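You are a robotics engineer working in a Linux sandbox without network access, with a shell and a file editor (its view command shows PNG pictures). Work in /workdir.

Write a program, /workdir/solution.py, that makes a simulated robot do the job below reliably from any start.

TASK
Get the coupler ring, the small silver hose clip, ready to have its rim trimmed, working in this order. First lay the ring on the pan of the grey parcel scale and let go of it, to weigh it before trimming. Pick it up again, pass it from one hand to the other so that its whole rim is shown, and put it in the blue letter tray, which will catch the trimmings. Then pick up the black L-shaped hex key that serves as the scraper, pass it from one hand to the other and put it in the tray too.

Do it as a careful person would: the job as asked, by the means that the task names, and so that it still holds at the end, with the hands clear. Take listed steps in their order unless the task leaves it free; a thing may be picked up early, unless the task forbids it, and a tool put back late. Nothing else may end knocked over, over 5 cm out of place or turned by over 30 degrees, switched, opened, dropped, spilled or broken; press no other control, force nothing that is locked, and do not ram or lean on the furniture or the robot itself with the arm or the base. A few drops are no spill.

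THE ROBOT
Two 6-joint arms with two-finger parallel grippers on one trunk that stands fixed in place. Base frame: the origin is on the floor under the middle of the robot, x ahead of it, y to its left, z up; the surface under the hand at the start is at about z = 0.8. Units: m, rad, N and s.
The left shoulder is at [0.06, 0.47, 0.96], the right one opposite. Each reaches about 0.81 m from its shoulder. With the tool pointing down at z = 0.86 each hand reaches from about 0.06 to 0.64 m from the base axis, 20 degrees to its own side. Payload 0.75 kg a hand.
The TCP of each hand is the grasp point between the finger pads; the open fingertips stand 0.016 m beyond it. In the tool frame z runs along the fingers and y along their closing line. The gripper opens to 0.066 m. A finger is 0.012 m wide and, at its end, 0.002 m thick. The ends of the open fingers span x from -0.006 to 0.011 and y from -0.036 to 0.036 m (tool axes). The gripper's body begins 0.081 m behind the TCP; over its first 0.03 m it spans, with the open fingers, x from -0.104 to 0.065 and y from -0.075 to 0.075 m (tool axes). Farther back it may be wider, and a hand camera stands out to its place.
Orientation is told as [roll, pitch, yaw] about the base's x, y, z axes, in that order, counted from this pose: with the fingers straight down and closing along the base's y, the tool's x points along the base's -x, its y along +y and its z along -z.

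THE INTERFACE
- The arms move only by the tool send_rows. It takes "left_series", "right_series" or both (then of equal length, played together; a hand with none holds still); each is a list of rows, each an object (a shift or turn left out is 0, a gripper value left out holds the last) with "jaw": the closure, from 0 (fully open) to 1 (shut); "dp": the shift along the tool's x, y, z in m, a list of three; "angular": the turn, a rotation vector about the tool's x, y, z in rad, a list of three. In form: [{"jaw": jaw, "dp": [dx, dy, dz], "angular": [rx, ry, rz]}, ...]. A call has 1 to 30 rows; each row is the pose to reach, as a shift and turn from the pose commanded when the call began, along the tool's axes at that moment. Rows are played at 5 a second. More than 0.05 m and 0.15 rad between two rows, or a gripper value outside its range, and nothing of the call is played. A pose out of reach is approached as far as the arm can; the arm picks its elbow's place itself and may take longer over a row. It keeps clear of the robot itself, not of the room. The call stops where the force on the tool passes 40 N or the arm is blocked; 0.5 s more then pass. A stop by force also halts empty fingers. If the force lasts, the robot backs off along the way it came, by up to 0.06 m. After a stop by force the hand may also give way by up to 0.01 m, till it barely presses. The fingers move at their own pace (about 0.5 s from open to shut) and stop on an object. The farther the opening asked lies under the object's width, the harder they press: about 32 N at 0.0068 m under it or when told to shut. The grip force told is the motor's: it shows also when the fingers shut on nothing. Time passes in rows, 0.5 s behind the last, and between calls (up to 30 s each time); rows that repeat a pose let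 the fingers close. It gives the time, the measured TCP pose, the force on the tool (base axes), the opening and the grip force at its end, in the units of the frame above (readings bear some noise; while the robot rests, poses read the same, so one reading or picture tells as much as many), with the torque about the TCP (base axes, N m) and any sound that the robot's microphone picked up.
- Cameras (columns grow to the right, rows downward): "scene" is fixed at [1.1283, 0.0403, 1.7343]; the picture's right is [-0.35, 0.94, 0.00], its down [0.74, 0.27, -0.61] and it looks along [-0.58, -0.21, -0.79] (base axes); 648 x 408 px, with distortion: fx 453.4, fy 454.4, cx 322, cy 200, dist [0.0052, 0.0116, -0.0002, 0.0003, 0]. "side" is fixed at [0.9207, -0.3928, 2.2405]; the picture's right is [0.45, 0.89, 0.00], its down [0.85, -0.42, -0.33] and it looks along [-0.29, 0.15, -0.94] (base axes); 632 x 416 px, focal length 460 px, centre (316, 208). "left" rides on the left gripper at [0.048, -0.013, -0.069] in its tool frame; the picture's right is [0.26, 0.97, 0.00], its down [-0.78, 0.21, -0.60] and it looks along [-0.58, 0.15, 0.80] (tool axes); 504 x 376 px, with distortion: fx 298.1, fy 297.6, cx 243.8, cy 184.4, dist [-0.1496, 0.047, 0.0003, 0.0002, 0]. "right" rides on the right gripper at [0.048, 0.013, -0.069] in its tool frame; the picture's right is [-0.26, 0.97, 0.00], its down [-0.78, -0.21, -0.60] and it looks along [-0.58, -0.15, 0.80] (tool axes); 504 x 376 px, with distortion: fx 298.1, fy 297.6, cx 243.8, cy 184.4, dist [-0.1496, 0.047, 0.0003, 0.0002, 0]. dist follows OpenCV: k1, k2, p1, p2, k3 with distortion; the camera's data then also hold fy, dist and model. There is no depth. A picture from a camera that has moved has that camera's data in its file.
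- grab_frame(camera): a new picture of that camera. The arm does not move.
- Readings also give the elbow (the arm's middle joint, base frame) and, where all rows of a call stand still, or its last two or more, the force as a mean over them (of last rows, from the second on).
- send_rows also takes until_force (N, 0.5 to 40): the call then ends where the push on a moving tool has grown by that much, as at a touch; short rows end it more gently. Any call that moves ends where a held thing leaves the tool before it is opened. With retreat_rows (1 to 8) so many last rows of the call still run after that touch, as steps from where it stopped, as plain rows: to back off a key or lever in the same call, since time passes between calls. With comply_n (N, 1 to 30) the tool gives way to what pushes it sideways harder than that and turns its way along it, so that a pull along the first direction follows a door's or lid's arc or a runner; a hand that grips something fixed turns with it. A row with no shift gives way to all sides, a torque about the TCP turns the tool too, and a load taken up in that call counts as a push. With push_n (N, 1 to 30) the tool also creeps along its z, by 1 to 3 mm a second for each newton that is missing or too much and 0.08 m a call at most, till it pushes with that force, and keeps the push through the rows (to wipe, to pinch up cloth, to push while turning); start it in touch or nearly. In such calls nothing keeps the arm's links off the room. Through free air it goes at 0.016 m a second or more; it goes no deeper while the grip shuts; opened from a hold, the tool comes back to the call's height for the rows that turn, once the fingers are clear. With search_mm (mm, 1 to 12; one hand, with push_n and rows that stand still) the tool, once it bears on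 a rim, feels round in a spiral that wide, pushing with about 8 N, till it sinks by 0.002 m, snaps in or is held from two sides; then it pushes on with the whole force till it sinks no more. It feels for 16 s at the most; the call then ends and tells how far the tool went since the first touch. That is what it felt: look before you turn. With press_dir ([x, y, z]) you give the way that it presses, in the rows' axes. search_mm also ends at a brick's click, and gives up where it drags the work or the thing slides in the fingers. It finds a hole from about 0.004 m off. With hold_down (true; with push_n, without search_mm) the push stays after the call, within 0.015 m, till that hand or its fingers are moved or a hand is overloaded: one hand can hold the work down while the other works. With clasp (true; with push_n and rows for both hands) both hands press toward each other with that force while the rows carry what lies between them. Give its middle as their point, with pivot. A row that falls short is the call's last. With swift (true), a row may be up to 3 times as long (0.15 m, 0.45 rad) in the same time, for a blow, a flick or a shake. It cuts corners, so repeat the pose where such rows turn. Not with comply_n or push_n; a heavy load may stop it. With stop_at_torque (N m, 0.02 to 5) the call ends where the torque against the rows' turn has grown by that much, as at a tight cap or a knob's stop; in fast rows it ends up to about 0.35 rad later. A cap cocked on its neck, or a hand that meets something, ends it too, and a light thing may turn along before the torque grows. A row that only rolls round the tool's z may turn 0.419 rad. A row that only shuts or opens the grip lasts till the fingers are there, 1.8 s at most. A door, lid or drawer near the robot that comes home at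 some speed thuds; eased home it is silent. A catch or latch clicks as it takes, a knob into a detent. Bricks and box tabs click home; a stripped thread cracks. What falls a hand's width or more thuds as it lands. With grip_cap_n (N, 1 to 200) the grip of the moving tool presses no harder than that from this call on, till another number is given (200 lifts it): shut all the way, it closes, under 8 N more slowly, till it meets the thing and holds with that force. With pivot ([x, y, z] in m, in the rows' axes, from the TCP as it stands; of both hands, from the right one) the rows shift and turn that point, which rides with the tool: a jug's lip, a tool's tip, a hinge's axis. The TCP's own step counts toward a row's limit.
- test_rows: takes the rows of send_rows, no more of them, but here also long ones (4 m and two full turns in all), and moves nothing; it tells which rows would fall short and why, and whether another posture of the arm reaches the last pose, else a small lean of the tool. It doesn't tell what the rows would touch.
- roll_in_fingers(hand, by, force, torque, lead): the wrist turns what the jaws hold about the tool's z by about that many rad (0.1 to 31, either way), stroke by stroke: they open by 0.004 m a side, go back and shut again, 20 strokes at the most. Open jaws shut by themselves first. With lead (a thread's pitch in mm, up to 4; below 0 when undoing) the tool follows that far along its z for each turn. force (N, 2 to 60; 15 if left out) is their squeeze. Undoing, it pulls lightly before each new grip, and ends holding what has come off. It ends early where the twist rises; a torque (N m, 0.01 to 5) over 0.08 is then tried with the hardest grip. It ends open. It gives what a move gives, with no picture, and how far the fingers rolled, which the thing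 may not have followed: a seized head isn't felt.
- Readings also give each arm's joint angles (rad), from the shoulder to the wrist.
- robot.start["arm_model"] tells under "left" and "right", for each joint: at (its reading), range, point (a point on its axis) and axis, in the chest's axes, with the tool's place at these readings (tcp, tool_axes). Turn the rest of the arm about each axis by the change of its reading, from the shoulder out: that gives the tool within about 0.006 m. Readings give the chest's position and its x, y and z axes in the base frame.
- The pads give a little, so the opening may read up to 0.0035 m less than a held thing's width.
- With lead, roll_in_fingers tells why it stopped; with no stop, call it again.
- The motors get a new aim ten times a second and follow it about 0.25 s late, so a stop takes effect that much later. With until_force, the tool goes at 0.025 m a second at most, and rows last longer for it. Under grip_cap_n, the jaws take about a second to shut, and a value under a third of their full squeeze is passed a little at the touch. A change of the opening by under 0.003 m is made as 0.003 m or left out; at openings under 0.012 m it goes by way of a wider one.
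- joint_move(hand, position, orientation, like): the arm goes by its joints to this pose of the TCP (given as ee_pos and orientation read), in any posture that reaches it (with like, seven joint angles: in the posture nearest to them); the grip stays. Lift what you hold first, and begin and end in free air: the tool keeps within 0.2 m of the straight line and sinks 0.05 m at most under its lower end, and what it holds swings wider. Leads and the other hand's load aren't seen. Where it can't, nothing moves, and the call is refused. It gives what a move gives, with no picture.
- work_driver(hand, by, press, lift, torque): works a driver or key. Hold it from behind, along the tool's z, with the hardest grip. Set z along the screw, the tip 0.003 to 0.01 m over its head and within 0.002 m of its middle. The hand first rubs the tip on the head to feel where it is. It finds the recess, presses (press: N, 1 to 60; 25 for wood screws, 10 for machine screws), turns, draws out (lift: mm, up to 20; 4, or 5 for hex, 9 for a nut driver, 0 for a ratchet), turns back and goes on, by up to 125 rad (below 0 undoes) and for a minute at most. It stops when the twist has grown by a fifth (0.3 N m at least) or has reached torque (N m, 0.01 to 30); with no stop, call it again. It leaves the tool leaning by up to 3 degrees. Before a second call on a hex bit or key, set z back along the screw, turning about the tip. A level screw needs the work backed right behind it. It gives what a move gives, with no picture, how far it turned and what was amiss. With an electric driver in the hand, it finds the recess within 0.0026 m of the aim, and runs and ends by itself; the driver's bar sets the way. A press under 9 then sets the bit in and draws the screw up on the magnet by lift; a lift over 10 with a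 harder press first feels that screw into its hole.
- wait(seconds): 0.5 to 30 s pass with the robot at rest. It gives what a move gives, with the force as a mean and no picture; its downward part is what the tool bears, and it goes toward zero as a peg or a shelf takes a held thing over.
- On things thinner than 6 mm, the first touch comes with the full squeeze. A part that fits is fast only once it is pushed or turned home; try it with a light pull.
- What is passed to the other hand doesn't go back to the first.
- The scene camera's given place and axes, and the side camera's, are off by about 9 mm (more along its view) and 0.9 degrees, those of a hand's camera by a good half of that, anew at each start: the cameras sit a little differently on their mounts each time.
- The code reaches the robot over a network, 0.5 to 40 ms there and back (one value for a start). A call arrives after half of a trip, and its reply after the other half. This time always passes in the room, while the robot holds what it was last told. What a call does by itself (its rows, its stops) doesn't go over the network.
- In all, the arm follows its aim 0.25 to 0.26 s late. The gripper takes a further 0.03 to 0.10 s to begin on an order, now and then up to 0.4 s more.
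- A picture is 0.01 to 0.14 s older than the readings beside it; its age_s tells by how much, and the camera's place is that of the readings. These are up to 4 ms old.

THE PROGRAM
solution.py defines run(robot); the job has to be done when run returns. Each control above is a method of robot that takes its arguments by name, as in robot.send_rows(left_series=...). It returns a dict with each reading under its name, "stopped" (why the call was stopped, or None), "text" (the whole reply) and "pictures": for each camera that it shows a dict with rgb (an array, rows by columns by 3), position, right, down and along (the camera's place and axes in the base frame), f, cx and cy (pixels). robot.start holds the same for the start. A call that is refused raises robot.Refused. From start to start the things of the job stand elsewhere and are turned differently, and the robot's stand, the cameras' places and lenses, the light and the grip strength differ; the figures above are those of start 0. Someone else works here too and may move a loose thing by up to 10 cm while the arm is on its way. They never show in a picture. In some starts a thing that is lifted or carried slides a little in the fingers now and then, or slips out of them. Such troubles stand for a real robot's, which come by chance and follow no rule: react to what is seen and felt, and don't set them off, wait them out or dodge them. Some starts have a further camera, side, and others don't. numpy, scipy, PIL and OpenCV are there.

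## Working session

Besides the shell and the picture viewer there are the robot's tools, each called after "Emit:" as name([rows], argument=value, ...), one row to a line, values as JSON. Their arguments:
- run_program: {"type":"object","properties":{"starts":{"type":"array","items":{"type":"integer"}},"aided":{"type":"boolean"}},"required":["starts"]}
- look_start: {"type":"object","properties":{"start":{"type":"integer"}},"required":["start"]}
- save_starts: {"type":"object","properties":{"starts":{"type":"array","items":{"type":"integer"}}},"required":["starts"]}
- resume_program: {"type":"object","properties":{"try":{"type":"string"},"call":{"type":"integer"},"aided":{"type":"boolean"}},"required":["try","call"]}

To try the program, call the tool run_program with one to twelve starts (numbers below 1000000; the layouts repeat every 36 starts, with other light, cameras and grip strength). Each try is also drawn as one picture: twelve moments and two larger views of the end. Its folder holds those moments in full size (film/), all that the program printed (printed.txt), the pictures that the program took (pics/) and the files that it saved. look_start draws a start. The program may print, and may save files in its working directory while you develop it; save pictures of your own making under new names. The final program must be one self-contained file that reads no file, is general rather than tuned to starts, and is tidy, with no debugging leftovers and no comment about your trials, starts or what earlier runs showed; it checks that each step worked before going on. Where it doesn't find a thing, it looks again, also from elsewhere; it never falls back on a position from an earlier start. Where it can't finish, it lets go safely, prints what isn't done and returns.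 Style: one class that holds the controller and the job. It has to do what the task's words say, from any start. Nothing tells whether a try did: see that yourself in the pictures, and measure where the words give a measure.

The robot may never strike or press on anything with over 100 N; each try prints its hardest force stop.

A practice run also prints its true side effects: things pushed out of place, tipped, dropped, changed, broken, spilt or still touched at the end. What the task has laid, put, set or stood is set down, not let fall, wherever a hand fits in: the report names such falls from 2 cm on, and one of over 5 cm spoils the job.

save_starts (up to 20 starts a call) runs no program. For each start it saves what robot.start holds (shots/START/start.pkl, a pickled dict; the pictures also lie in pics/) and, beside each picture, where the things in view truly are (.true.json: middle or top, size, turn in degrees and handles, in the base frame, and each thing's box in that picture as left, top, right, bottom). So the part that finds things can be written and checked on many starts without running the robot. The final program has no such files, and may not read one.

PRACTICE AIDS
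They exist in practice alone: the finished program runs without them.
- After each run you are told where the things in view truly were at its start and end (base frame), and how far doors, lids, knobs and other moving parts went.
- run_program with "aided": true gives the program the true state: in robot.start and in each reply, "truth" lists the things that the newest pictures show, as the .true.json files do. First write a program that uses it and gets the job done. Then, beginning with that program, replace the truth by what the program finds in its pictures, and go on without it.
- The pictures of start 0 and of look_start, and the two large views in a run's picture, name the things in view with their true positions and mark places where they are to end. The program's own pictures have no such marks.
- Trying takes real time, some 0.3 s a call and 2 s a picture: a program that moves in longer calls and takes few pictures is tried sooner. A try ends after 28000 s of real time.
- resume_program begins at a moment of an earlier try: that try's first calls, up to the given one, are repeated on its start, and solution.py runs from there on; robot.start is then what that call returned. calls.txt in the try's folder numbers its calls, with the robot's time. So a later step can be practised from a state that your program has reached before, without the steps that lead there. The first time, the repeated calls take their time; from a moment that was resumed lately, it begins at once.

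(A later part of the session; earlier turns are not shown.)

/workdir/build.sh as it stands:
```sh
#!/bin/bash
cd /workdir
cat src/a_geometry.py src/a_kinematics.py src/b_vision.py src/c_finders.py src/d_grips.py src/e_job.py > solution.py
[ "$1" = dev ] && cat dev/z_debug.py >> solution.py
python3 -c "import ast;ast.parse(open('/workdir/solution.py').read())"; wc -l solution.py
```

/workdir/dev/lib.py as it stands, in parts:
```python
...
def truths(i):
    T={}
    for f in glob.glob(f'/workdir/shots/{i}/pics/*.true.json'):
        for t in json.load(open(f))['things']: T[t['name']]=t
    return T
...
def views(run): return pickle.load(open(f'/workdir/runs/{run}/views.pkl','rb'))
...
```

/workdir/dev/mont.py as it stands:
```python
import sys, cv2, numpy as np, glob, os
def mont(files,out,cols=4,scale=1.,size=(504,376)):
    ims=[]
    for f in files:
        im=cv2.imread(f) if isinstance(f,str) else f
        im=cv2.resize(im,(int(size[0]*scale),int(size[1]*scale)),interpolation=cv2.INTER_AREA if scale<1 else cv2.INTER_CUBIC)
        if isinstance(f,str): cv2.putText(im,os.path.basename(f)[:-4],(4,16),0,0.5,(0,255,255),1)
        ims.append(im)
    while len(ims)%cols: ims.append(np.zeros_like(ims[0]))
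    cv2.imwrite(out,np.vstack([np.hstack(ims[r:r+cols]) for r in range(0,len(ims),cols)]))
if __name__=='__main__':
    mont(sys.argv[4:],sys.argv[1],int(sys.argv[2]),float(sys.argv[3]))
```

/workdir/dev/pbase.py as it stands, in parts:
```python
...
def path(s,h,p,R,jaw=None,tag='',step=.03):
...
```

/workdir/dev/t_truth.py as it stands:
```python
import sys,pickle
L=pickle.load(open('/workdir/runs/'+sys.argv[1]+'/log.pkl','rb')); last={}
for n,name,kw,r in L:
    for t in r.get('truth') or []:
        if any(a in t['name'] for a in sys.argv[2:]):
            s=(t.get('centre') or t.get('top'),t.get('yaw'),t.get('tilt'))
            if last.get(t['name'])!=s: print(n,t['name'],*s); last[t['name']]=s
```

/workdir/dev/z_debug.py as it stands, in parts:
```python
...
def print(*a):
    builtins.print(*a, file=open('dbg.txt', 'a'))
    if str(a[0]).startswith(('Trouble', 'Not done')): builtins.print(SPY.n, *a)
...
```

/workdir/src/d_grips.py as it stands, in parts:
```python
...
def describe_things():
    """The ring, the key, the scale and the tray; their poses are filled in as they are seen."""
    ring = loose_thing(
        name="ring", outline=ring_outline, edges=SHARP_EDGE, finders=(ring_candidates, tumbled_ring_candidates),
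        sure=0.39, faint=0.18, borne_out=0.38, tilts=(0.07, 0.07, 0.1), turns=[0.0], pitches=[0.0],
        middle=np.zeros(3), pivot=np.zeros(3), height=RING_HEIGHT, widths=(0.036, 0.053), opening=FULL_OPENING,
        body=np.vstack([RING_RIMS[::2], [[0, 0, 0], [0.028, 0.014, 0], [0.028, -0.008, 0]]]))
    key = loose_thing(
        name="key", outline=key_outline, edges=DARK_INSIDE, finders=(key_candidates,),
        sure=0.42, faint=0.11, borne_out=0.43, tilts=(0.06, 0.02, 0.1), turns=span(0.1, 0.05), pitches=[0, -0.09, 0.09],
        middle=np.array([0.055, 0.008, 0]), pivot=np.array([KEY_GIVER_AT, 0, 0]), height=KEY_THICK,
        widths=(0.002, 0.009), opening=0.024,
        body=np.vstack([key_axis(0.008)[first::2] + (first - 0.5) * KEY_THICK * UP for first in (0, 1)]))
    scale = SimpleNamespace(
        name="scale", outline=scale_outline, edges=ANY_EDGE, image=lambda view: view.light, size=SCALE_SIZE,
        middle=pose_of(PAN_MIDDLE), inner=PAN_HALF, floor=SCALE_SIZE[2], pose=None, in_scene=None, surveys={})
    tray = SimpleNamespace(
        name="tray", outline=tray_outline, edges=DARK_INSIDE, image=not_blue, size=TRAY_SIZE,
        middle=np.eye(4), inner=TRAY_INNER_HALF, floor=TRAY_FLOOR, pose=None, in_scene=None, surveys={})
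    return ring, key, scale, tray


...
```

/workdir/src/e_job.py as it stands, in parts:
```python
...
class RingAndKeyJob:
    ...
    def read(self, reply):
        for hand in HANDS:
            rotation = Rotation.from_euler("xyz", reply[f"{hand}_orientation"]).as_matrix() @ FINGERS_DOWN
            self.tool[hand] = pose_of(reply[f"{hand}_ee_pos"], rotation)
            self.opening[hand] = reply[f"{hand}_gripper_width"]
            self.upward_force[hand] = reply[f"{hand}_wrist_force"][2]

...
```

Emit:
run_program(starts=[432,433,434,436,440,441,443,444,447,448,449,450], aided=true)

```text
start 432: the program ran to its end; ended at 410 s after 253 calls; force stops 0; side effects: none; picture: runs/028_start432/film.png
truly, at the start (base frame, m): hose clip middle [0.337, 0.019, 0.806], turned -90.0 degrees; parcel scale pan top [0.353, -0.27, 0.818], turned -90.0 degrees; rack letter tray top [0.751, -0.181, 0.804], turned 48.0 degrees; hex key middle [0.303, -0.105, 0.802], turned -147.0 degrees; parcel scale tare button middle [0.249, -0.325, 0.819], slid to -0.0 (shut 0.0, open 0.002); parcel scale middle [0.335, -0.27, 0.809], turned -90.0 degrees
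truly, at the end (base frame, m): hose clip middle [0.657, -0.173, 0.809], turned -91.0 degrees; parcel scale pan top [0.353, -0.27, 0.818], turned -90.0 degrees; rack letter tray top [0.742, -0.177, 0.804], turned 47.0 degrees; hex key middle [0.622, -0.137, 0.806], turned 52.0 degrees; parcel scale tare button middle [0.249, -0.325, 0.819], slid to -0.0 (shut 0.0, open 0.002); parcel scale middle [0.335, -0.27, 0.809], turned -90.0 degrees
truly, parts that move: parcel scale tare button slides from 0 (shut) to 2 (open) mm: -0 at the start, -0 to -0 on the way, -0 at the end; station emergency stop slides from 0 (shut) to 7 (open) mm: 0 at the start, 0 to 0 on the way, 0 at the end; station stop button slides from 0 (shut) to 4 (open) mm: -0 at the start, -0 to -0 on the way, -0 at the end; station start button slides from 0 (shut) to 4 (open) mm: -0 at the start, -0 to -0 on the way, -0 at the end
175 Trouble in passing the key and putting it in the tray: the right hand shut to 0.0020 m, so not on the key
199 Trouble in passing the key and putting it in the tray: the right hand shut to 0.0020 m, so not on the key

start 433: the program ran to its end; ended at 278 s after 174 calls; force stops 0; side effects: none; picture: runs/028_start433/film.png
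truly, at the start (base frame, m): hose clip middle [0.221, 0.081, 0.806], turned 101.0 degrees; parcel scale pan top [0.343, -0.118, 0.818], turned -90.0 degrees; rack letter tray top [0.612, -0.061, 0.804], turned 13.0 degrees; hex key middle [0.352, 0.107, 0.802], turned -96.0 degrees; parcel scale middle [0.325, -0.118, 0.809], turned -90.0 degrees; parcel scale tare button middle [0.239, -0.173, 0.819], slid to -0.0 (shut 0.0, open 0.002); letter tray middle [0.612, -0.061, 0.832], turned 13.0 degrees
truly, at the end (base frame, m): hose clip middle [0.546, -0.085, 0.809], turned 149.0 degrees; parcel scale pan top [0.343, -0.118, 0.818], turned -90.0 degrees; rack letter tray top [0.614, -0.061, 0.804], turned 14.0 degrees; hex key middle [0.594, -0.153, 0.806], turned 87.0 degrees; parcel scale tare button middle [0.239, -0.173, 0.819], slid to -0.0 (shut 0.0, open 0.002); parcel scale middle [0.325, -0.118, 0.809], turned -90.0 degrees
truly, parts that move: parcel scale tare button slides from 0 (shut) to 2 (open) mm: -0 at the start, -0 to -0 on the way, -0 at the end

start 434: the program ran to its end; ended at 367 s after 219 calls; force stops 6, the hardest at 40 N; side effects: none; picture: runs/028_start434/film.png
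truly, at the start (base frame, m): hose clip middle [0.297, 0.11, 0.806], turned -118.0 degrees; parcel scale pan top [0.343, -0.254, 0.818], turned -90.0 degrees; rack letter tray top [0.748, -0.145, 0.804], turned -22.0 degrees; hex key middle [0.327, -0.105, 0.802], turned -28.0 degrees; parcel scale middle [0.325, -0.254, 0.809], turned -90.0 degrees; parcel scale tare button middle [0.239, -0.309, 0.819], slid to -0.0 (shut 0.0, open 0.002)
truly, at the end (base frame, m): hose clip middle [0.648, -0.233, 0.809], turned -63.0 degrees; parcel scale pan top [0.342, -0.253, 0.818], turned -90.0 degrees; rack letter tray top [0.747, -0.142, 0.804], turned -23.0 degrees; hex key middle [0.65, -0.211, 0.806], turned 37.0 degrees; parcel scale tare button middle [0.239, -0.308, 0.819], slid to -0.0 (shut 0.0, open 0.002); parcel scale middle [0.324, -0.253, 0.809], turned -90.0 degrees
truly, parts that move: parcel scale tare button slides from 0 (shut) to 2 (open) mm: -0 at the start, -0 to -0 on the way, -0 at the end; station stop button slides from 0 (shut) to 4 (open) mm: -0 at the start, -0 to -0 on the way, -0 at the end; station start button slides from 0 (shut) to 4 (open) mm: -0 at the start, -0 to -0 on the way, -0 at the end; station emergency stop slides from 0 (shut) to 7 (open) mm: 0 at the start, 0 to 0 on the way, 0 at the end; direction switch turns from 0 (shut) to 90 (open) degrees: 0 at the start, 0 to 0 on the way, 0 at the end; main switch turns from 0 (shut) to 90 (open) degrees: 90 at the start, 90 to 90 on the way, 90 at the end
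60 Trouble in passing the ring and putting it in the tray: the ring is no longer where it was
86 Trouble in passing the ring and putting it in the tray: the ring slipped out of the left hand

start 436: the program ran to its end; ended at 305 s after 182 calls; force stops 0; side effects: none; picture: runs/028_start436/film.png
truly, at the start (base frame, m): hose clip middle [0.337, 0.156, 0.806], turned -116.0 degrees; parcel scale pan top [0.343, -0.259, 0.818], turned -90.0 degrees; rack letter tray top [0.71, -0.125, 0.804], turned 46.0 degrees; hex key middle [0.289, 0.039, 0.802], turned -5.0 degrees; parcel scale middle [0.325, -0.259, 0.809], turned -90.0 degrees; parcel scale tare button middle [0.239, -0.314, 0.819], slid to -0.0 (shut 0.0, open 0.002)
truly, at the end (base frame, m): hose clip middle [0.635, -0.161, 0.809], turned 86.0 degrees; parcel scale pan top [0.343, -0.259, 0.818], turned -90.0 degrees; rack letter tray top [0.713, -0.128, 0.804], turned 46.0 degrees; hex key middle [0.614, -0.071, 0.806], turned 48.0 degrees; parcel scale tare button middle [0.239, -0.314, 0.819], slid to -0.0 (shut 0.0, open 0.002); parcel scale middle [0.325, -0.259, 0.809], turned -90.0 degrees
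truly, parts that move: parcel scale tare button slides from 0 (shut) to 2 (open) mm: -0 at the start, -0 to -0 on the way, -0 at the end; station emergency stop slides from 0 (shut) to 7 (open) mm: 0 at the start, 0 to 0 on the way, 0 at the end; station stop button slides from 0 (shut) to 4 (open) mm: -0 at the start, -0 to -0 on the way, -0 at the end; station start button slides from 0 (shut) to 4 (open) mm: -0 at the start, -0 to -0 on the way, -0 at the end; direction switch turns from 0 (shut) to 90 (open) degrees: 0 at the start, 0 to 0 on the way, 0 at the end
122 Trouble in passing the key and putting it in the tray: the key is no longer where it was

start 440: the program ran to its end; ended at 306 s after 187 calls; force stops 0; side effects: none; picture: runs/028_start440/film.png
truly, at the start (base frame, m): hose clip middle [0.287, 0.192, 0.806], turned -86.0 degrees; parcel scale pan top [0.346, -0.17, 0.818], turned -90.0 degrees; rack letter tray top [0.699, -0.119, 0.804], turned -140.0 degrees; hex key middle [0.384, 0.008, 0.802], turned 101.0 degrees; parcel scale middle [0.328, -0.17, 0.809], turned -90.0 degrees; parcel scale tare button middle [0.242, -0.225, 0.819], slid to -0.0 (shut 0.0, open 0.002); letter tray middle [0.699, -0.119, 0.832], turned -140.0 degrees
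truly, at the end (base frame, m): hose clip middle [0.61, -0.14, 0.809], turned 179.0 degrees; parcel scale pan top [0.346, -0.17, 0.818], turned -90.0 degrees; rack letter tray top [0.7, -0.124, 0.804], turned -139.0 degrees; hex key middle [0.63, -0.087, 0.806], turned 40.0 degrees; parcel scale tare button middle [0.242, -0.225, 0.819], slid to -0.0 (shut 0.0, open 0.002); parcel scale middle [0.328, -0.17, 0.809], turned -90.0 degrees
truly, parts that move: parcel scale tare button slides from 0 (shut) to 2 (open) mm: -0 at the start, -0 to -0 on the way, -0 at the end; station emergency stop slides from 0 (shut) to 7 (open) mm: 0 at the start, 0 to 0 on the way, 0 at the end; station stop button slides from 0 (shut) to 4 (open) mm: -0 at the start, -0 to -0 on the way, -0 at the end; station start button slides from 0 (shut) to 4 (open) mm: -0 at the start, -0 to -0 on the way, -0 at the end
117 Trouble in passing the key and putting it in the tray: the key is no longer where it was

start 441: the program ran to its end; ended at 284 s after 165 calls; force stops 0; side effects: none; picture: runs/028_start441/film.png
truly, at the start (base frame, m): hose clip middle [0.39, 0.119, 0.806], turned -152.0 degrees; parcel scale pan top [0.358, -0.17, 0.818], turned -90.0 degrees; rack letter tray top [0.682, -0.113, 0.804], turned -5.0 degrees; hex key middle [0.29, 0.129, 0.802], turned -153.0 degrees; parcel scale middle [0.34, -0.17, 0.809], turned -90.0 degrees; parcel scale tare button middle [0.254, -0.225, 0.819], slid to -0.0 (shut 0.0, open 0.002)
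truly, at the end (base frame, m): hose clip middle [0.602, -0.142, 0.809], turned -68.0 degrees; parcel scale pan top [0.357, -0.17, 0.818], turned -90.0 degrees; rack letter tray top [0.683, -0.113, 0.804], turned -5.0 degrees; hex key middle [0.624, -0.206, 0.806], turned 60.0 degrees; parcel scale tare button middle [0.253, -0.225, 0.819], slid to -0.0 (shut 0.0, open 0.002); parcel scale middle [0.339, -0.17, 0.809], turned -90.0 degrees
truly, parts that move: parcel scale tare button slides from 0 (shut) to 2 (open) mm: -0 at the start, -0 to -0 on the way, -0 at the end

start 443: the program ran to its end; ended at 364 s after 217 calls; force stops 0; side effects: none; picture: runs/028_start443/film.png
truly, at the start (base frame, m): hose clip middle [0.452, 0.036, 0.806], turned -78.0 degrees; parcel scale pan top [0.343, -0.266, 0.818], turned -90.0 degrees; rack letter tray top [0.71, -0.148, 0.804], turned 102.0 degrees; hex key middle [0.235, -0.048, 0.789], turned -174.0 degrees; parcel scale middle [0.325, -0.266, 0.809], turned -90.0 degrees; parcel scale tare button middle [0.239, -0.321, 0.819], slid to -0.0 (shut 0.0, open 0.002); letter tray middle [0.71, -0.148, 0.832], turned 102.0 degrees
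truly, at the end (base frame, m): hose clip middle [0.585, -0.129, 0.81], turned 11.0 degrees; parcel scale pan top [0.343, -0.266, 0.818], turned -90.0 degrees; rack letter tray top [0.714, -0.147, 0.804], turned 102.0 degrees; hex key middle [0.642, -0.215, 0.806], turned 67.0 degrees; parcel scale tare button middle [0.239, -0.321, 0.819], slid to -0.0 (shut 0.0, open 0.002); parcel scale middle [0.325, -0.266, 0.809], turned -90.0 degrees
truly, parts that move: parcel scale tare button slides from 0 (shut) to 2 (open) mm: -0 at the start, -0 to -0 on the way, -0 at the end; station emergency stop slides from 0 (shut) to 7 (open) mm: 0 at the start, 0 to 0 on the way, 0 at the end; station stop button slides from 0 (shut) to 4 (open) mm: -0 at the start, -0 to -0 on the way, -0 at the end; station start button slides from 0 (shut) to 4 (open) mm: -0 at the start, -0 to -0 on the way, -0 at the end
60 Trouble in passing the ring and putting it in the tray: the ring is no longer where it was
84 Trouble in passing the ring and putting it in the tray: the ring slipped out of the right hand

start 444: the program ran to its end; ended at 276 s after 165 calls; force stops 0; side effects: none; picture: runs/028_start444/film.png
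truly, at the start (base frame, m): hose clip middle [0.439, 0.102, 0.806], turned -30.0 degrees; parcel scale pan top [0.343, -0.246, 0.818], turned -90.0 degrees; rack letter tray top [0.705, -0.165, 0.804], turned -6.0 degrees; hex key middle [0.259, -0.061, 0.802], turned -105.0 degrees; parcel scale middle [0.325, -0.246, 0.809], turned -90.0 degrees; parcel scale tare button middle [0.239, -0.301, 0.819], slid to -0.0 (shut 0.0, open 0.002)
truly, at the end (base frame, m): hose clip middle [0.62, -0.182, 0.809], turned -63.0 degrees; parcel scale pan top [0.343, -0.246, 0.818], turned -90.0 degrees; rack letter tray top [0.7, -0.162, 0.804], turned -7.0 degrees; hex key middle [0.653, -0.248, 0.806], turned 67.0 degrees; parcel scale tare button middle [0.239, -0.301, 0.819], slid to -0.0 (shut 0.0, open 0.002); parcel scale middle [0.325, -0.246, 0.809], turned -90.0 degrees
truly, parts that move: parcel scale tare button slides from 0 (shut) to 2 (open) mm: -0 at the start, -0 to -0 on the way, -0 at the end; station emergency stop slides from 0 (shut) to 7 (open) mm: 0 at the start, 0 to 0 on the way, 0 at the end; station stop button slides from 0 (shut) to 4 (open) mm: -0 at the start, -0 to -0 on the way, -0 at the end; station start button slides from 0 (shut) to 4 (open) mm: -0 at the start, -0 to -0 on the way, -0 at the end; direction switch turns from 0 (shut) to 90 (open) degrees: 0 at the start, 0 to 0 on the way, 0 at the end

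start 447: the program ran to its end; ended at 263 s after 163 calls; force stops 0; side effects: none; picture: runs/028_start447/film.png
truly, at the start (base frame, m): hose clip middle [0.389, 0.06, 0.806], turned -45.0 degrees; parcel scale pan top [0.343, -0.111, 0.818], turned -90.0 degrees; rack letter tray top [0.658, 0.125, 0.804], turned -67.0 degrees; hex key middle [0.291, 0.033, 0.802], turned -6.0 degrees; parcel scale tare button middle [0.239, -0.166, 0.819], slid to -0.0 (shut 0.0, open 0.002); parcel scale middle [0.325, -0.111, 0.809], turned -90.0 degrees
truly, at the end (base frame, m): hose clip middle [0.53, 0.094, 0.809], turned 135.0 degrees; parcel scale pan top [0.343, -0.11, 0.818], turned -90.0 degrees; rack letter tray top [0.665, 0.119, 0.804], turned -67.0 degrees; hex key middle [0.581, 0.142, 0.806], turned 14.0 degrees; parcel scale tare button middle [0.239, -0.165, 0.819], slid to -0.0 (shut 0.0, open 0.002); parcel scale middle [0.325, -0.11, 0.809], turned -90.0 degrees
truly, parts that move: parcel scale tare button slides from 0 (shut) to 2 (open) mm: -0 at the start, -0 to -0 on the way, -0 at the end; direction switch turns from 0 (shut) to 90 (open) degrees: 0 at the start, 0 to 0 on the way, 0 at the end; main switch turns from 0 (shut) to 90 (open) degrees: 90 at the start, 90 to 90 on the way, 90 at the end; station start button slides from 0 (shut) to 4 (open) mm: -0 at the start, -0 to -0 on the way, -0 at the end; station stop button slides from 0 (shut) to 4 (open) mm: -0 at the start, -0 to -0 on the way, -0 at the end

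start 448: the program ran to its end; ended at 311 s after 180 calls; force stops 1, the hardest at 40 N; side effects: none; picture: runs/028_start448/film.png
truly, at the start (base frame, m): hose clip middle [0.313, 0.136, 0.806], turned -107.0 degrees; parcel scale pan top [0.343, -0.193, 0.818], turned -90.0 degrees; rack letter tray top [0.674, -0.093, 0.804], turned 135.0 degrees; hex key middle [0.357, -0.032, 0.802], turned 140.0 degrees; parcel scale middle [0.325, -0.193, 0.809], turned -90.0 degrees; parcel scale tare button middle [0.239, -0.248, 0.819], slid to -0.0 (shut 0.0, open 0.002)
truly, at the end (base frame, m): hose clip middle [0.62, -0.215, 0.809], turned 87.0 degrees; parcel scale pan top [0.343, -0.193, 0.818], turned -90.0 degrees; rack letter tray top [0.675, -0.098, 0.804], turned 136.0 degrees; hex key middle [0.586, -0.15, 0.806], turned -7.0 degrees; parcel scale tare button middle [0.239, -0.248, 0.819], slid to -0.0 (shut 0.0, open 0.002); parcel scale middle [0.325, -0.193, 0.809], turned -90.0 degrees
truly, parts that move: parcel scale tare button slides from 0 (shut) to 2 (open) mm: -0 at the start, -0 to -0 on the way, -0 at the end; station stop button slides from 0 (shut) to 4 (open) mm: -0 at the start, -0 to -0 on the way, -0 at the end; station emergency stop slides from 0 (shut) to 7 (open) mm: 0 at the start, 0 to 0 on the way, 0 at the end; station start button slides from 0 (shut) to 4 (open) mm: -0 at the start, -0 to -0 on the way, -0 at the end; direction switch turns from 0 (shut) to 90 (open) degrees: 0 at the start, 0 to 0 on the way, 0 at the end
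17 Trouble in weighing the ring: the ring is no longer where it was

start 449: the program ran to its end; ended at 280 s after 174 calls; force stops 0; side effects: none; picture: runs/028_start449/film.png
truly, at the start (base frame, m): hose clip middle [0.284, 0.218, 0.806], turned -2.0 degrees; parcel scale pan top [0.353, -0.17, 0.818], turned -90.0 degrees; rack letter tray top [0.683, -0.107, 0.804], turned -151.0 degrees; hex key middle [0.412, 0.021, 0.802], turned 38.0 degrees; parcel scale middle [0.335, -0.17, 0.809], turned -90.0 degrees; parcel scale tare button middle [0.249, -0.225, 0.819], slid to -0.0 (shut 0.0, open 0.002)
truly, at the end (base frame, m): hose clip middle [0.668, -0.236, 0.809], turned 161.0 degrees; parcel scale pan top [0.353, -0.17, 0.818], turned -90.0 degrees; rack letter tray top [0.685, -0.116, 0.804], turned -151.0 degrees; hex key middle [0.673, -0.152, 0.806], turned 28.0 degrees; parcel scale tare button middle [0.249, -0.225, 0.819], slid to -0.0 (shut 0.0, open 0.002); parcel scale middle [0.335, -0.17, 0.809], turned -90.0 degrees
truly, parts that move: parcel scale tare button slides from 0 (shut) to 2 (open) mm: -0 at the start, -0 to -0 on the way, -0 at the end; station emergency stop slides from 0 (shut) to 7 (open) mm: 0 at the start, 0 to 0 on the way, 0 at the end; station stop button slides from 0 (shut) to 4 (open) mm: -0 at the start, -0 to -0 on the way, -0 at the end; barcode scanner trigger turns from 0 (shut) to 12 (open) degrees: -0 at the start, -0 to -0 on the way, -0 at the end; station start button slides from 0 (shut) to 4 (open) mm: -0 at the start, -0 to -0 on the way, -0 at the end

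start 450: the program ran to its end; ended at 349 s after 202 calls; force stops 0; side effects: none; picture: runs/028_start450/film.png
truly, at the start (base frame, m): hose clip middle [0.251, -0.049, 0.806], turned 13.0 degrees; parcel scale pan top [0.343, -0.256, 0.818], turned -90.0 degrees; rack letter tray top [0.731, -0.099, 0.804], turned -23.0 degrees; hex key middle [0.302, 0.069, 0.802], turned -154.0 degrees; parcel scale middle [0.325, -0.256, 0.809], turned -90.0 degrees; parcel scale tare button middle [0.239, -0.311, 0.819], slid to -0.0 (shut 0.0, open 0.002)
truly, at the end (base frame, m): hose clip middle [0.667, -0.202, 0.809], turned 173.0 degrees; parcel scale pan top [0.343, -0.256, 0.818], turned -90.0 degrees; rack letter tray top [0.732, -0.101, 0.804], turned -23.0 degrees; hex key middle [0.646, -0.143, 0.806], turned 72.0 degrees; parcel scale tare button middle [0.239, -0.311, 0.819], slid to -0.0 (shut 0.0, open 0.002); parcel scale middle [0.325, -0.256, 0.809], turned -90.0 degrees
truly, parts that move: parcel scale tare button slides from 0 (shut) to 2 (open) mm: -0 at the start, -0 to -0 on the way, -0 at the end; station stop button slides from 0 (shut) to 4 (open) mm: -0 at the start, -0 to -0 on the way, -0 at the end; station start button slides from 0 (shut) to 4 (open) mm: -0 at the start, -0 to -0 on the way, -0 at the end; station emergency stop slides from 0 (shut) to 7 (open) mm: 0 at the start, 0 to 0 on the way, 0 at the end; direction switch turns from 0 (shut) to 90 (open) degrees: 0 at the start, 0 to 0 on the way, 0 at the end; main switch turns from 0 (shut) to 90 (open) degrees: 90 at the start, 90 to 90 on the way, 90 at the end
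34 Trouble in weighing the ring: the ring slipped out of the left hand
```

```bash
cd /workdir && grep -v "box tray\|box scale" runs/028_start432/dbg.txt | cut -c1-150 | awk '/put right ring tray/,0'; python3 dev/t_truth.py 028_start432 | tail -22 | cut -c1-170
```

```text
[114] t187 put right ring tray
  place cost 5.8 tilt 24 at [ 0.66  -0.186  0.823]
  [118] look_at_hold ring sup 0.60 shown 0.77 moved [ 3.6  4.1 -1.5] rot [-1. -2. -0.] hturn 12
  [125] touched, off goal mm [-0.6 -0.8  6.1] tilt 24
[128] t206 find ring
  [132] sight ring q 1.16 sup 0.63 shown 1.00 at [ 0.649 -0.166  0.802] off [-15.  15.  -8.]
Done: passing the ring and putting it in the tray
[132] t212 find key
  [134] sight key q 0.77 sup 0.86 shown 1.00 at [ 0.273 -0.094  0.803] off [-16.   4.   1.]
[134] t216 survey right tray
    box now [ 0.746 -0.163]
[134] t216 pick_up left key
  [139] look_closer key sup 0.91 shown 1.00 moved [15.8 -0.9 -1.2] rot [ 0. -0.  2.] hturn 2
  [143] look_closer key sup 0.93 shown 1.00 moved [ 2.7 -0.3  0.2] rot [-1. -0.  1.] hturn 1
  [147] look_closer key sup 0.92 shown 1.00 moved [ 0.5  1.2 -2.7] rot [-2. -1.  0.] hturn 0
  [152] touched, off goal mm [ 0.  -0.3  2.3] tilt 5
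  [153] grasp w 0.0045 in hand [20.5 -0.  14.3]
[155] t248 hand_over left key
  [161] watch key sup 0.70 shown 0.90 moved [19.1 -8.5  7.6] rot [-0.  0.  2.] hturn 2
  [164] watch key sup 0.67 shown 0.92 moved [ 0.9 -6.2  7.6] rot [-25.   6.   5.] hturn 4
  [166] watch key sup 0.81 shown 0.83 moved [-5.8 15.  -0.1] rot [ 2. -0. -6.] hturn -6
  [168] watch key sup 0.61 shown 0.92 moved [-6.1 -4.2 -1.5] rot [ 2.  0. -3.] hturn -3
  [171] watch key sup 0.68 shown 0.89 moved [ 6.6 -0.3 -4.1] rot [ 3. -0.  5.] hturn 5
  [174] watch key sup 0.68 shown 0.89 moved [-1.6 -0.1 -1.2] rot [ 1.  0. -1.] hturn -1
Trouble in passing the key and putting it in the tray: the right hand shut to 0.0020 m, so not on the key
[175] t283 recover 
[178] t287 hand_over left key
  [186] watch key sup 0.69 shown 0.93 moved [ 18.8 -10.9   7.4] rot [30. -0.  1.] hturn 1
  [188] watch key sup 0.70 shown 0.92 moved [ 1.7 -7.9  6.7] rot [-24.   5.   6.] hturn 4
  [190] watch key sup 0.80 shown 0.85 moved [-5.5 15.3 -2.7] rot [ 3. -0. -5.] hturn -5
  [192] watch key sup 0.66 shown 0.95 moved [-7.6 -3.5 -6.1] rot [ 2.  0. -3.] hturn -3
  [195] watch key sup 0.71 shown 0.87 moved [ 7.1 -3.  -1.1] rot [3. 0. 4.] hturn 4
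  [198] watch key sup 0.73 shown 0.89 moved [-1.6  0.9 -2.2] rot [ 0. -0. -1.] hturn -1
Trouble in passing the key and putting it in the tray: the right hand shut to 0.0020 m, so not on the key
[199] t323 recover 
[202] t327 hand_over left key
  [210] watch key sup 0.67 shown 0.92 moved [19.1 -8.3  5.7] rot [30. -1.  3.] hturn 2
  [213] watch key sup 0.77 shown 0.94 moved [ 2.5 -5.9  2.4] rot [-24.   3.   6.] hturn 5
  [215] watch key sup 0.83 shown 0.83 moved [-6.7 10.1  4.8] rot [ 3. -0. -7.] hturn -7
  [217] watch key sup 0.75 shown 0.93 moved [-4.3 -3.4 -4.7] rot [ 4.  0. -1.] hturn -1
  [220] watch key sup 0.76 shown 0.88 moved [ 4.  -1.1 -2.3] rot [-0.  0.  2.] hturn 2
  [221] grasp w 0.0022 in hand [53.1  4.4 -2.1]
[225] t369 put right key tray
  place cost 15.2 tilt 32 at [ 0.613 -0.13   0.83 ]
  [241] touched, off goal mm [ 2.6  0.  -1.7] tilt 32
[243] t391 find key
  [247] sight key q 1.28 sup 0.84 shown 1.00 at [ 0.611 -0.118  0.795] off [-12.  12. -11.]
Done: passing the key and putting it in the tray
[247] t397 find ring
  [249] sight ring q 1.24 sup 0.68 shown 1.00 at [ 0.644 -0.164  0.8  ] off [-20.  17.  -2.]
[249] t400 find key
  [251] sight key q 1.27 sup 0.83 shown 1.00 at [ 0.611 -0.118  0.795] off [-12.  12.  -1.]
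Done: checking the tray
calls 253 cpu 75 lag {'left': [[5.0, 26.0, 14.0, 2.0, 4.0, 4.0], [-3.0, 6.0, -2.0, -6.0, -2.0, -8.0]], 'right': [[2.0, 28.0, 13.0, -0.0, 3.0, 10.0], [
```

```bash
cd /workdir && grep -v "box tray\|box scale" runs/028_start443/dbg.txt | cut -c1-150 | awk '/hand_over left ring/,0' | grep -v watch
```

```text
[110] t179 hand_over left ring
  [114] look_at_hold ring sup 0.61 shown 0.77 moved [-3.6 -0.7 -1.3] rot [-1.  2. -0.] hturn -4
  [125] grasp w 0.0490 in hand [5.1 3.3 9. ]
[129] t216 put right ring tray
  place cost 5.5 tilt 12 at [ 0.586 -0.128  0.822]
  [133] look_at_hold ring sup 0.60 shown 0.88 moved [ 0.4  1.4 -0.6] rot [ 1. -0.  0.] hturn -4
  [143] touched, off goal mm [1.3 0.1 0.5] tilt 12
[146] t237 find ring
  [149] sight ring q 1.11 sup 0.63 shown 1.00 at [ 0.588 -0.13   0.801] off [ 3. -6. -9.]
Done: passing the ring and putting it in the tray
[149] t243 find key
  [151] sight key q 0.39 sup 0.61 shown 0.94 at [ 0.233 -0.035  0.815] off [14. 17. 13.]
  [154] sight key q 0.42 sup 0.63 shown 1.00 at [ 0.237 -0.049  0.803] off [18.  3.  0.]
[154] t252 survey right tray
    box now [ 0.714 -0.15 ]
[154] t252 pick_up left key
  [158] look_closer key sup 0.63 shown 1.00 moved [ -8.9  -3.6 -18.4] rot [ 1.  0. -4.] hturn -4
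  [160] look_closer key sup 0.64 shown 1.00 moved [ -1.2  -0.1 -13.6] rot [ 1.  1. -0.] hturn -0
  [163] look_closer key sup 0.63 shown 1.00 moved [ 1.7  0.8 -8.3] rot [ 1.  2. -0.] hturn -0
  [168] touched, off goal mm [-0.4  0.7  6. ] tilt 0
  [169] grasp w 0.0039 in hand [20.5 -0.  13.6]
[171] t282 hand_over left key
  [189] grasp w 0.0039 in hand [54.8  2.7 -3.6]
[193] t328 put right key tray
  place cost 2.5 tilt 16 at [ 0.624 -0.195  0.822]
  [206] touched, off goal mm [-1.9  0.8 -3.8] tilt 16
[208] t348 find key
  [211] sight key q 1.77 sup 0.89 shown 1.00 at [ 0.647 -0.211  0.81 ] off [ 18. -16.   4.]
Done: passing the key and putting it in the tray
[211] t353 find ring
  [213] sight ring q 1.13 sup 0.65 shown 1.00 at [ 0.593 -0.128  0.811] off [ 9. -3.  9.]
[213] t355 find key
  [215] sight key q 1.78 sup 0.89 shown 1.00 at [ 0.646 -0.21   0.81 ] off [ 18. -15.  -0.]
Done: checking the tray
calls 217 cpu 59 lag {'left': [[2.0, 33.0, 8.0, 1.0, 5.0, 0.0], [-3.0, 16.0, -3.0, -5.0, -4.0, -4.0]], 'right': [[3.0, 27.0, 22.0, 3.0, 4.0, 1.0], [-3
```

```bash
cd /workdir && python3 dev/mont.py v/a.png 3 1 runs/028_start432/ov_{161,164,166,168,174,220}.jpg runs/028_start443/ov_{151,158,163}.jpg; python3 - <<'EOF'
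exec(open('/workdir/dev/lib.py').read())
for run in ('028_start443',):
    last=None
    for d in views(run):
        for t in d['truth'] or []:
            if t['name']=='hex key' and (t['centre'],t['tilt'])!=last: last=(t['centre'],t['tilt']); print(d['n'],t['centre'],t['tilt'],t['foot_top_z'],t['yaw'])
for i in range(11,360,36):
    if os.path.exists(f'shots/{i}'): t=truths(i)['hex key']; print(i,t['centre'],t['tilt'])
EOF
```

```text
4 [0.234, -0.04, 0.788] 103 [0.77, 0.807] -174.0
7 [0.235, -0.043, 0.788] 84 [0.77, 0.807] -174.0
8 [0.235, -0.044, 0.788] 78 [0.77, 0.807] -174.0
11 [0.234, -0.039, 0.788] 103 [0.77, 0.807] -174.0
13 [0.235, -0.046, 0.789] 67 [0.771, 0.807] -174.0
16 [0.234, -0.036, 0.789] 112 [0.771, 0.807] -174.0
18 [0.234, -0.037, 0.789] 106 [0.77, 0.807] -174.0
20 [0.234, -0.04, 0.788] 93 [0.77, 0.807] -174.0
30 [0.234, -0.039, 0.788] 93 [0.77, 0.807] -174.0
33 [0.234, -0.036, 0.789] 108 [0.771, 0.807] -174.0
51 [0.234, -0.035, 0.789] 110 [0.771, 0.807] -174.0
53 [0.234, -0.04, 0.788] 86 [0.77, 0.807] -174.0
58 [0.235, -0.042, 0.789] 72 [0.771, 0.807] -174.0
60 [0.234, -0.035, 0.789] 107 [0.77, 0.807] -174.0
66 [0.234, -0.036, 0.788] 103 [0.77, 0.807] -174.0
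68 [0.234, -0.039, 0.788] 85 [0.77, 0.807] -174.0
70 [0.234, -0.037, 0.788] 97 [0.77, 0.807] -174.0
72 [0.234, -0.038, 0.788] 90 [0.77, 0.806] -174.0
88 [0.234, -0.036, 0.788] 97 [0.77, 0.807] -174.0
92 [0.234, -0.038, 0.788] 84 [0.77, 0.807] -174.0
94 [0.234, -0.034, 0.789] 106 [0.77, 0.807] -174.0
96 [0.234, -0.039, 0.788] 79 [0.77, 0.807] -174.0
110 [0.234, -0.04, 0.788] 77 [0.77, 0.807] -174.0
114 [0.234, -0.037, 0.788] 91 [0.77, 0.807] -174.0
118 [0.234, -0.04, 0.789] 75 [0.77, 0.807] -174.0
120 [0.234, -0.038, 0.788] 80 [0.77, 0.807] -174.0
122 [0.234, -0.034, 0.788] 101 [0.77, 0.807] -174.0
124 [0.234, -0.039, 0.788] 78 [0.77, 0.807] -174.0
133 [0.234, -0.038, 0.788] 83 [0.77, 0.807] -174.0
149 [0.234, -0.035, 0.788] 95 [0.77, 0.807] -174.0
151 [0.234, -0.038, 0.788] 76 [0.77, 0.807] -174.0
154 [0.234, -0.038, 0.788] 77 [0.77, 0.807] -174.0
163 [0.234, -0.038, 0.788] 79 [0.77, 0.807] -174.0
178 [0.432, -0.008, 0.982] 89 [0.933, 1.03] -116.0
181 [0.432, -0.007, 0.983] 89 [0.935, 1.032] -115.0
183 [0.432, -0.007, 0.984] 89 [0.936, 1.032] -114.0
188 [0.432, -0.007, 0.985] 89 [0.936, 1.033] -113.0
211 [0.642, -0.215, 0.806] 180 [0.804, 0.809] 67.0
11 [0.235, -0.048, 0.789] 64
227 [0.235, -0.048, 0.789] 65
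263 [0.235, -0.045, 0.788] 79
299 [0.235, -0.046, 0.789] 73
335 [0.235, -0.044, 0.788] 82
```

View /workdir/v/a.png

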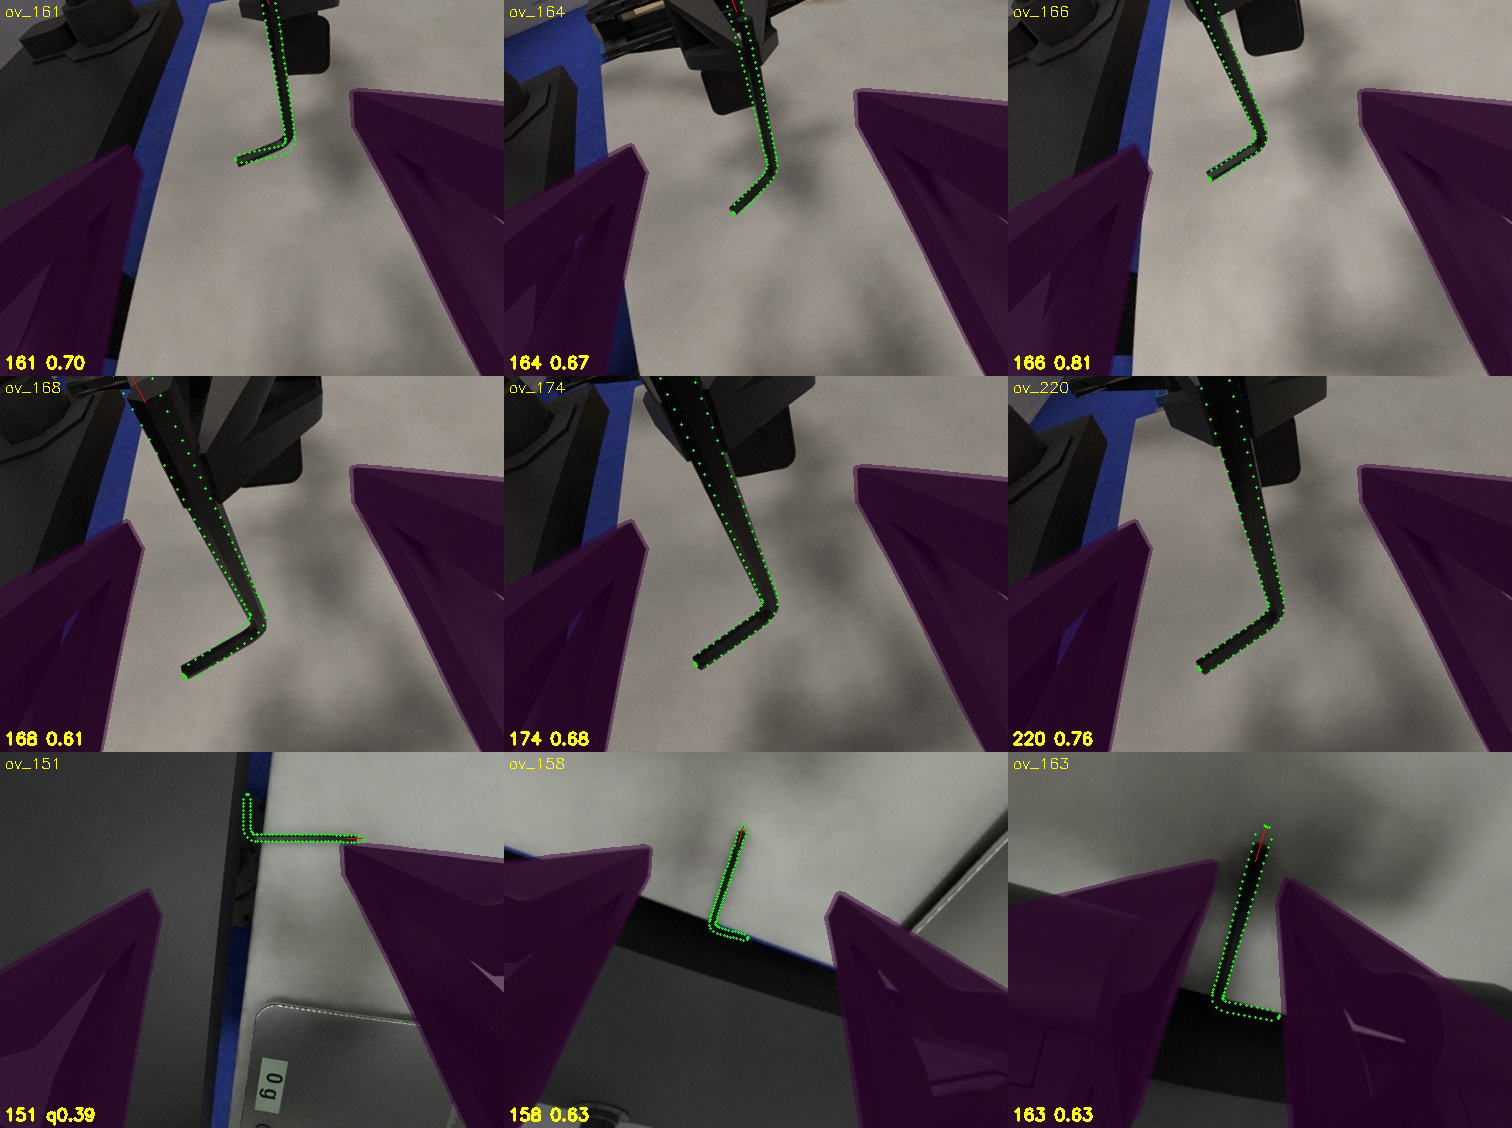

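```bash
cd /workdir && python3 - <<'EOF'
import pickle,glob,collections,numpy as np
c=collections.defaultdict(set)
for f in glob.glob('runs/0[12]*/log.pkl'):
    for n,name,kw,r in pickle.load(open(f,'rb')):
        for h in ('left','right'):
            w=r.get(h+'_gripper_width')
            if w is not None and w<.003: c[round(w,4)].add(f.split('/')[1])
for w in sorted(c): print(w,len(c[w]),sorted(c[w])[:4])
EOF
```

```text
0.0 26 ['010_start0', '010_start4', '010_start6', '013_start0']
0.0015 1 ['013_start5']
0.002 1 ['028_start432']
0.0022 1 ['028_start432']
0.0026 1 ['016_start29']
0.0027 4 ['013_start6', '016_start28', '017_start39', '027_start337']
0.0028 1 ['017_start60']
0.0029 4 ['010_start0', '014_start14', '027_start262', '027_start337']
```

```bash
cd /workdir && sed -i 's/widths=(0.002, 0.009)/widths=(0.001, 0.009)/' src/d_grips.py && ./build.sh dev && python3 dev/names.py && python3 dev/mock.py 3 | tail -5
```

```text
1712 solution.py
undefined set()
no such attr set() unused methods set()
unused set()
long lines 12
3 calls 185 ['ring laid by left on 0.818', 'ring passed', 'ring laid by right on 0.804', 'key passed', 'key laid by right on 0.804']
```

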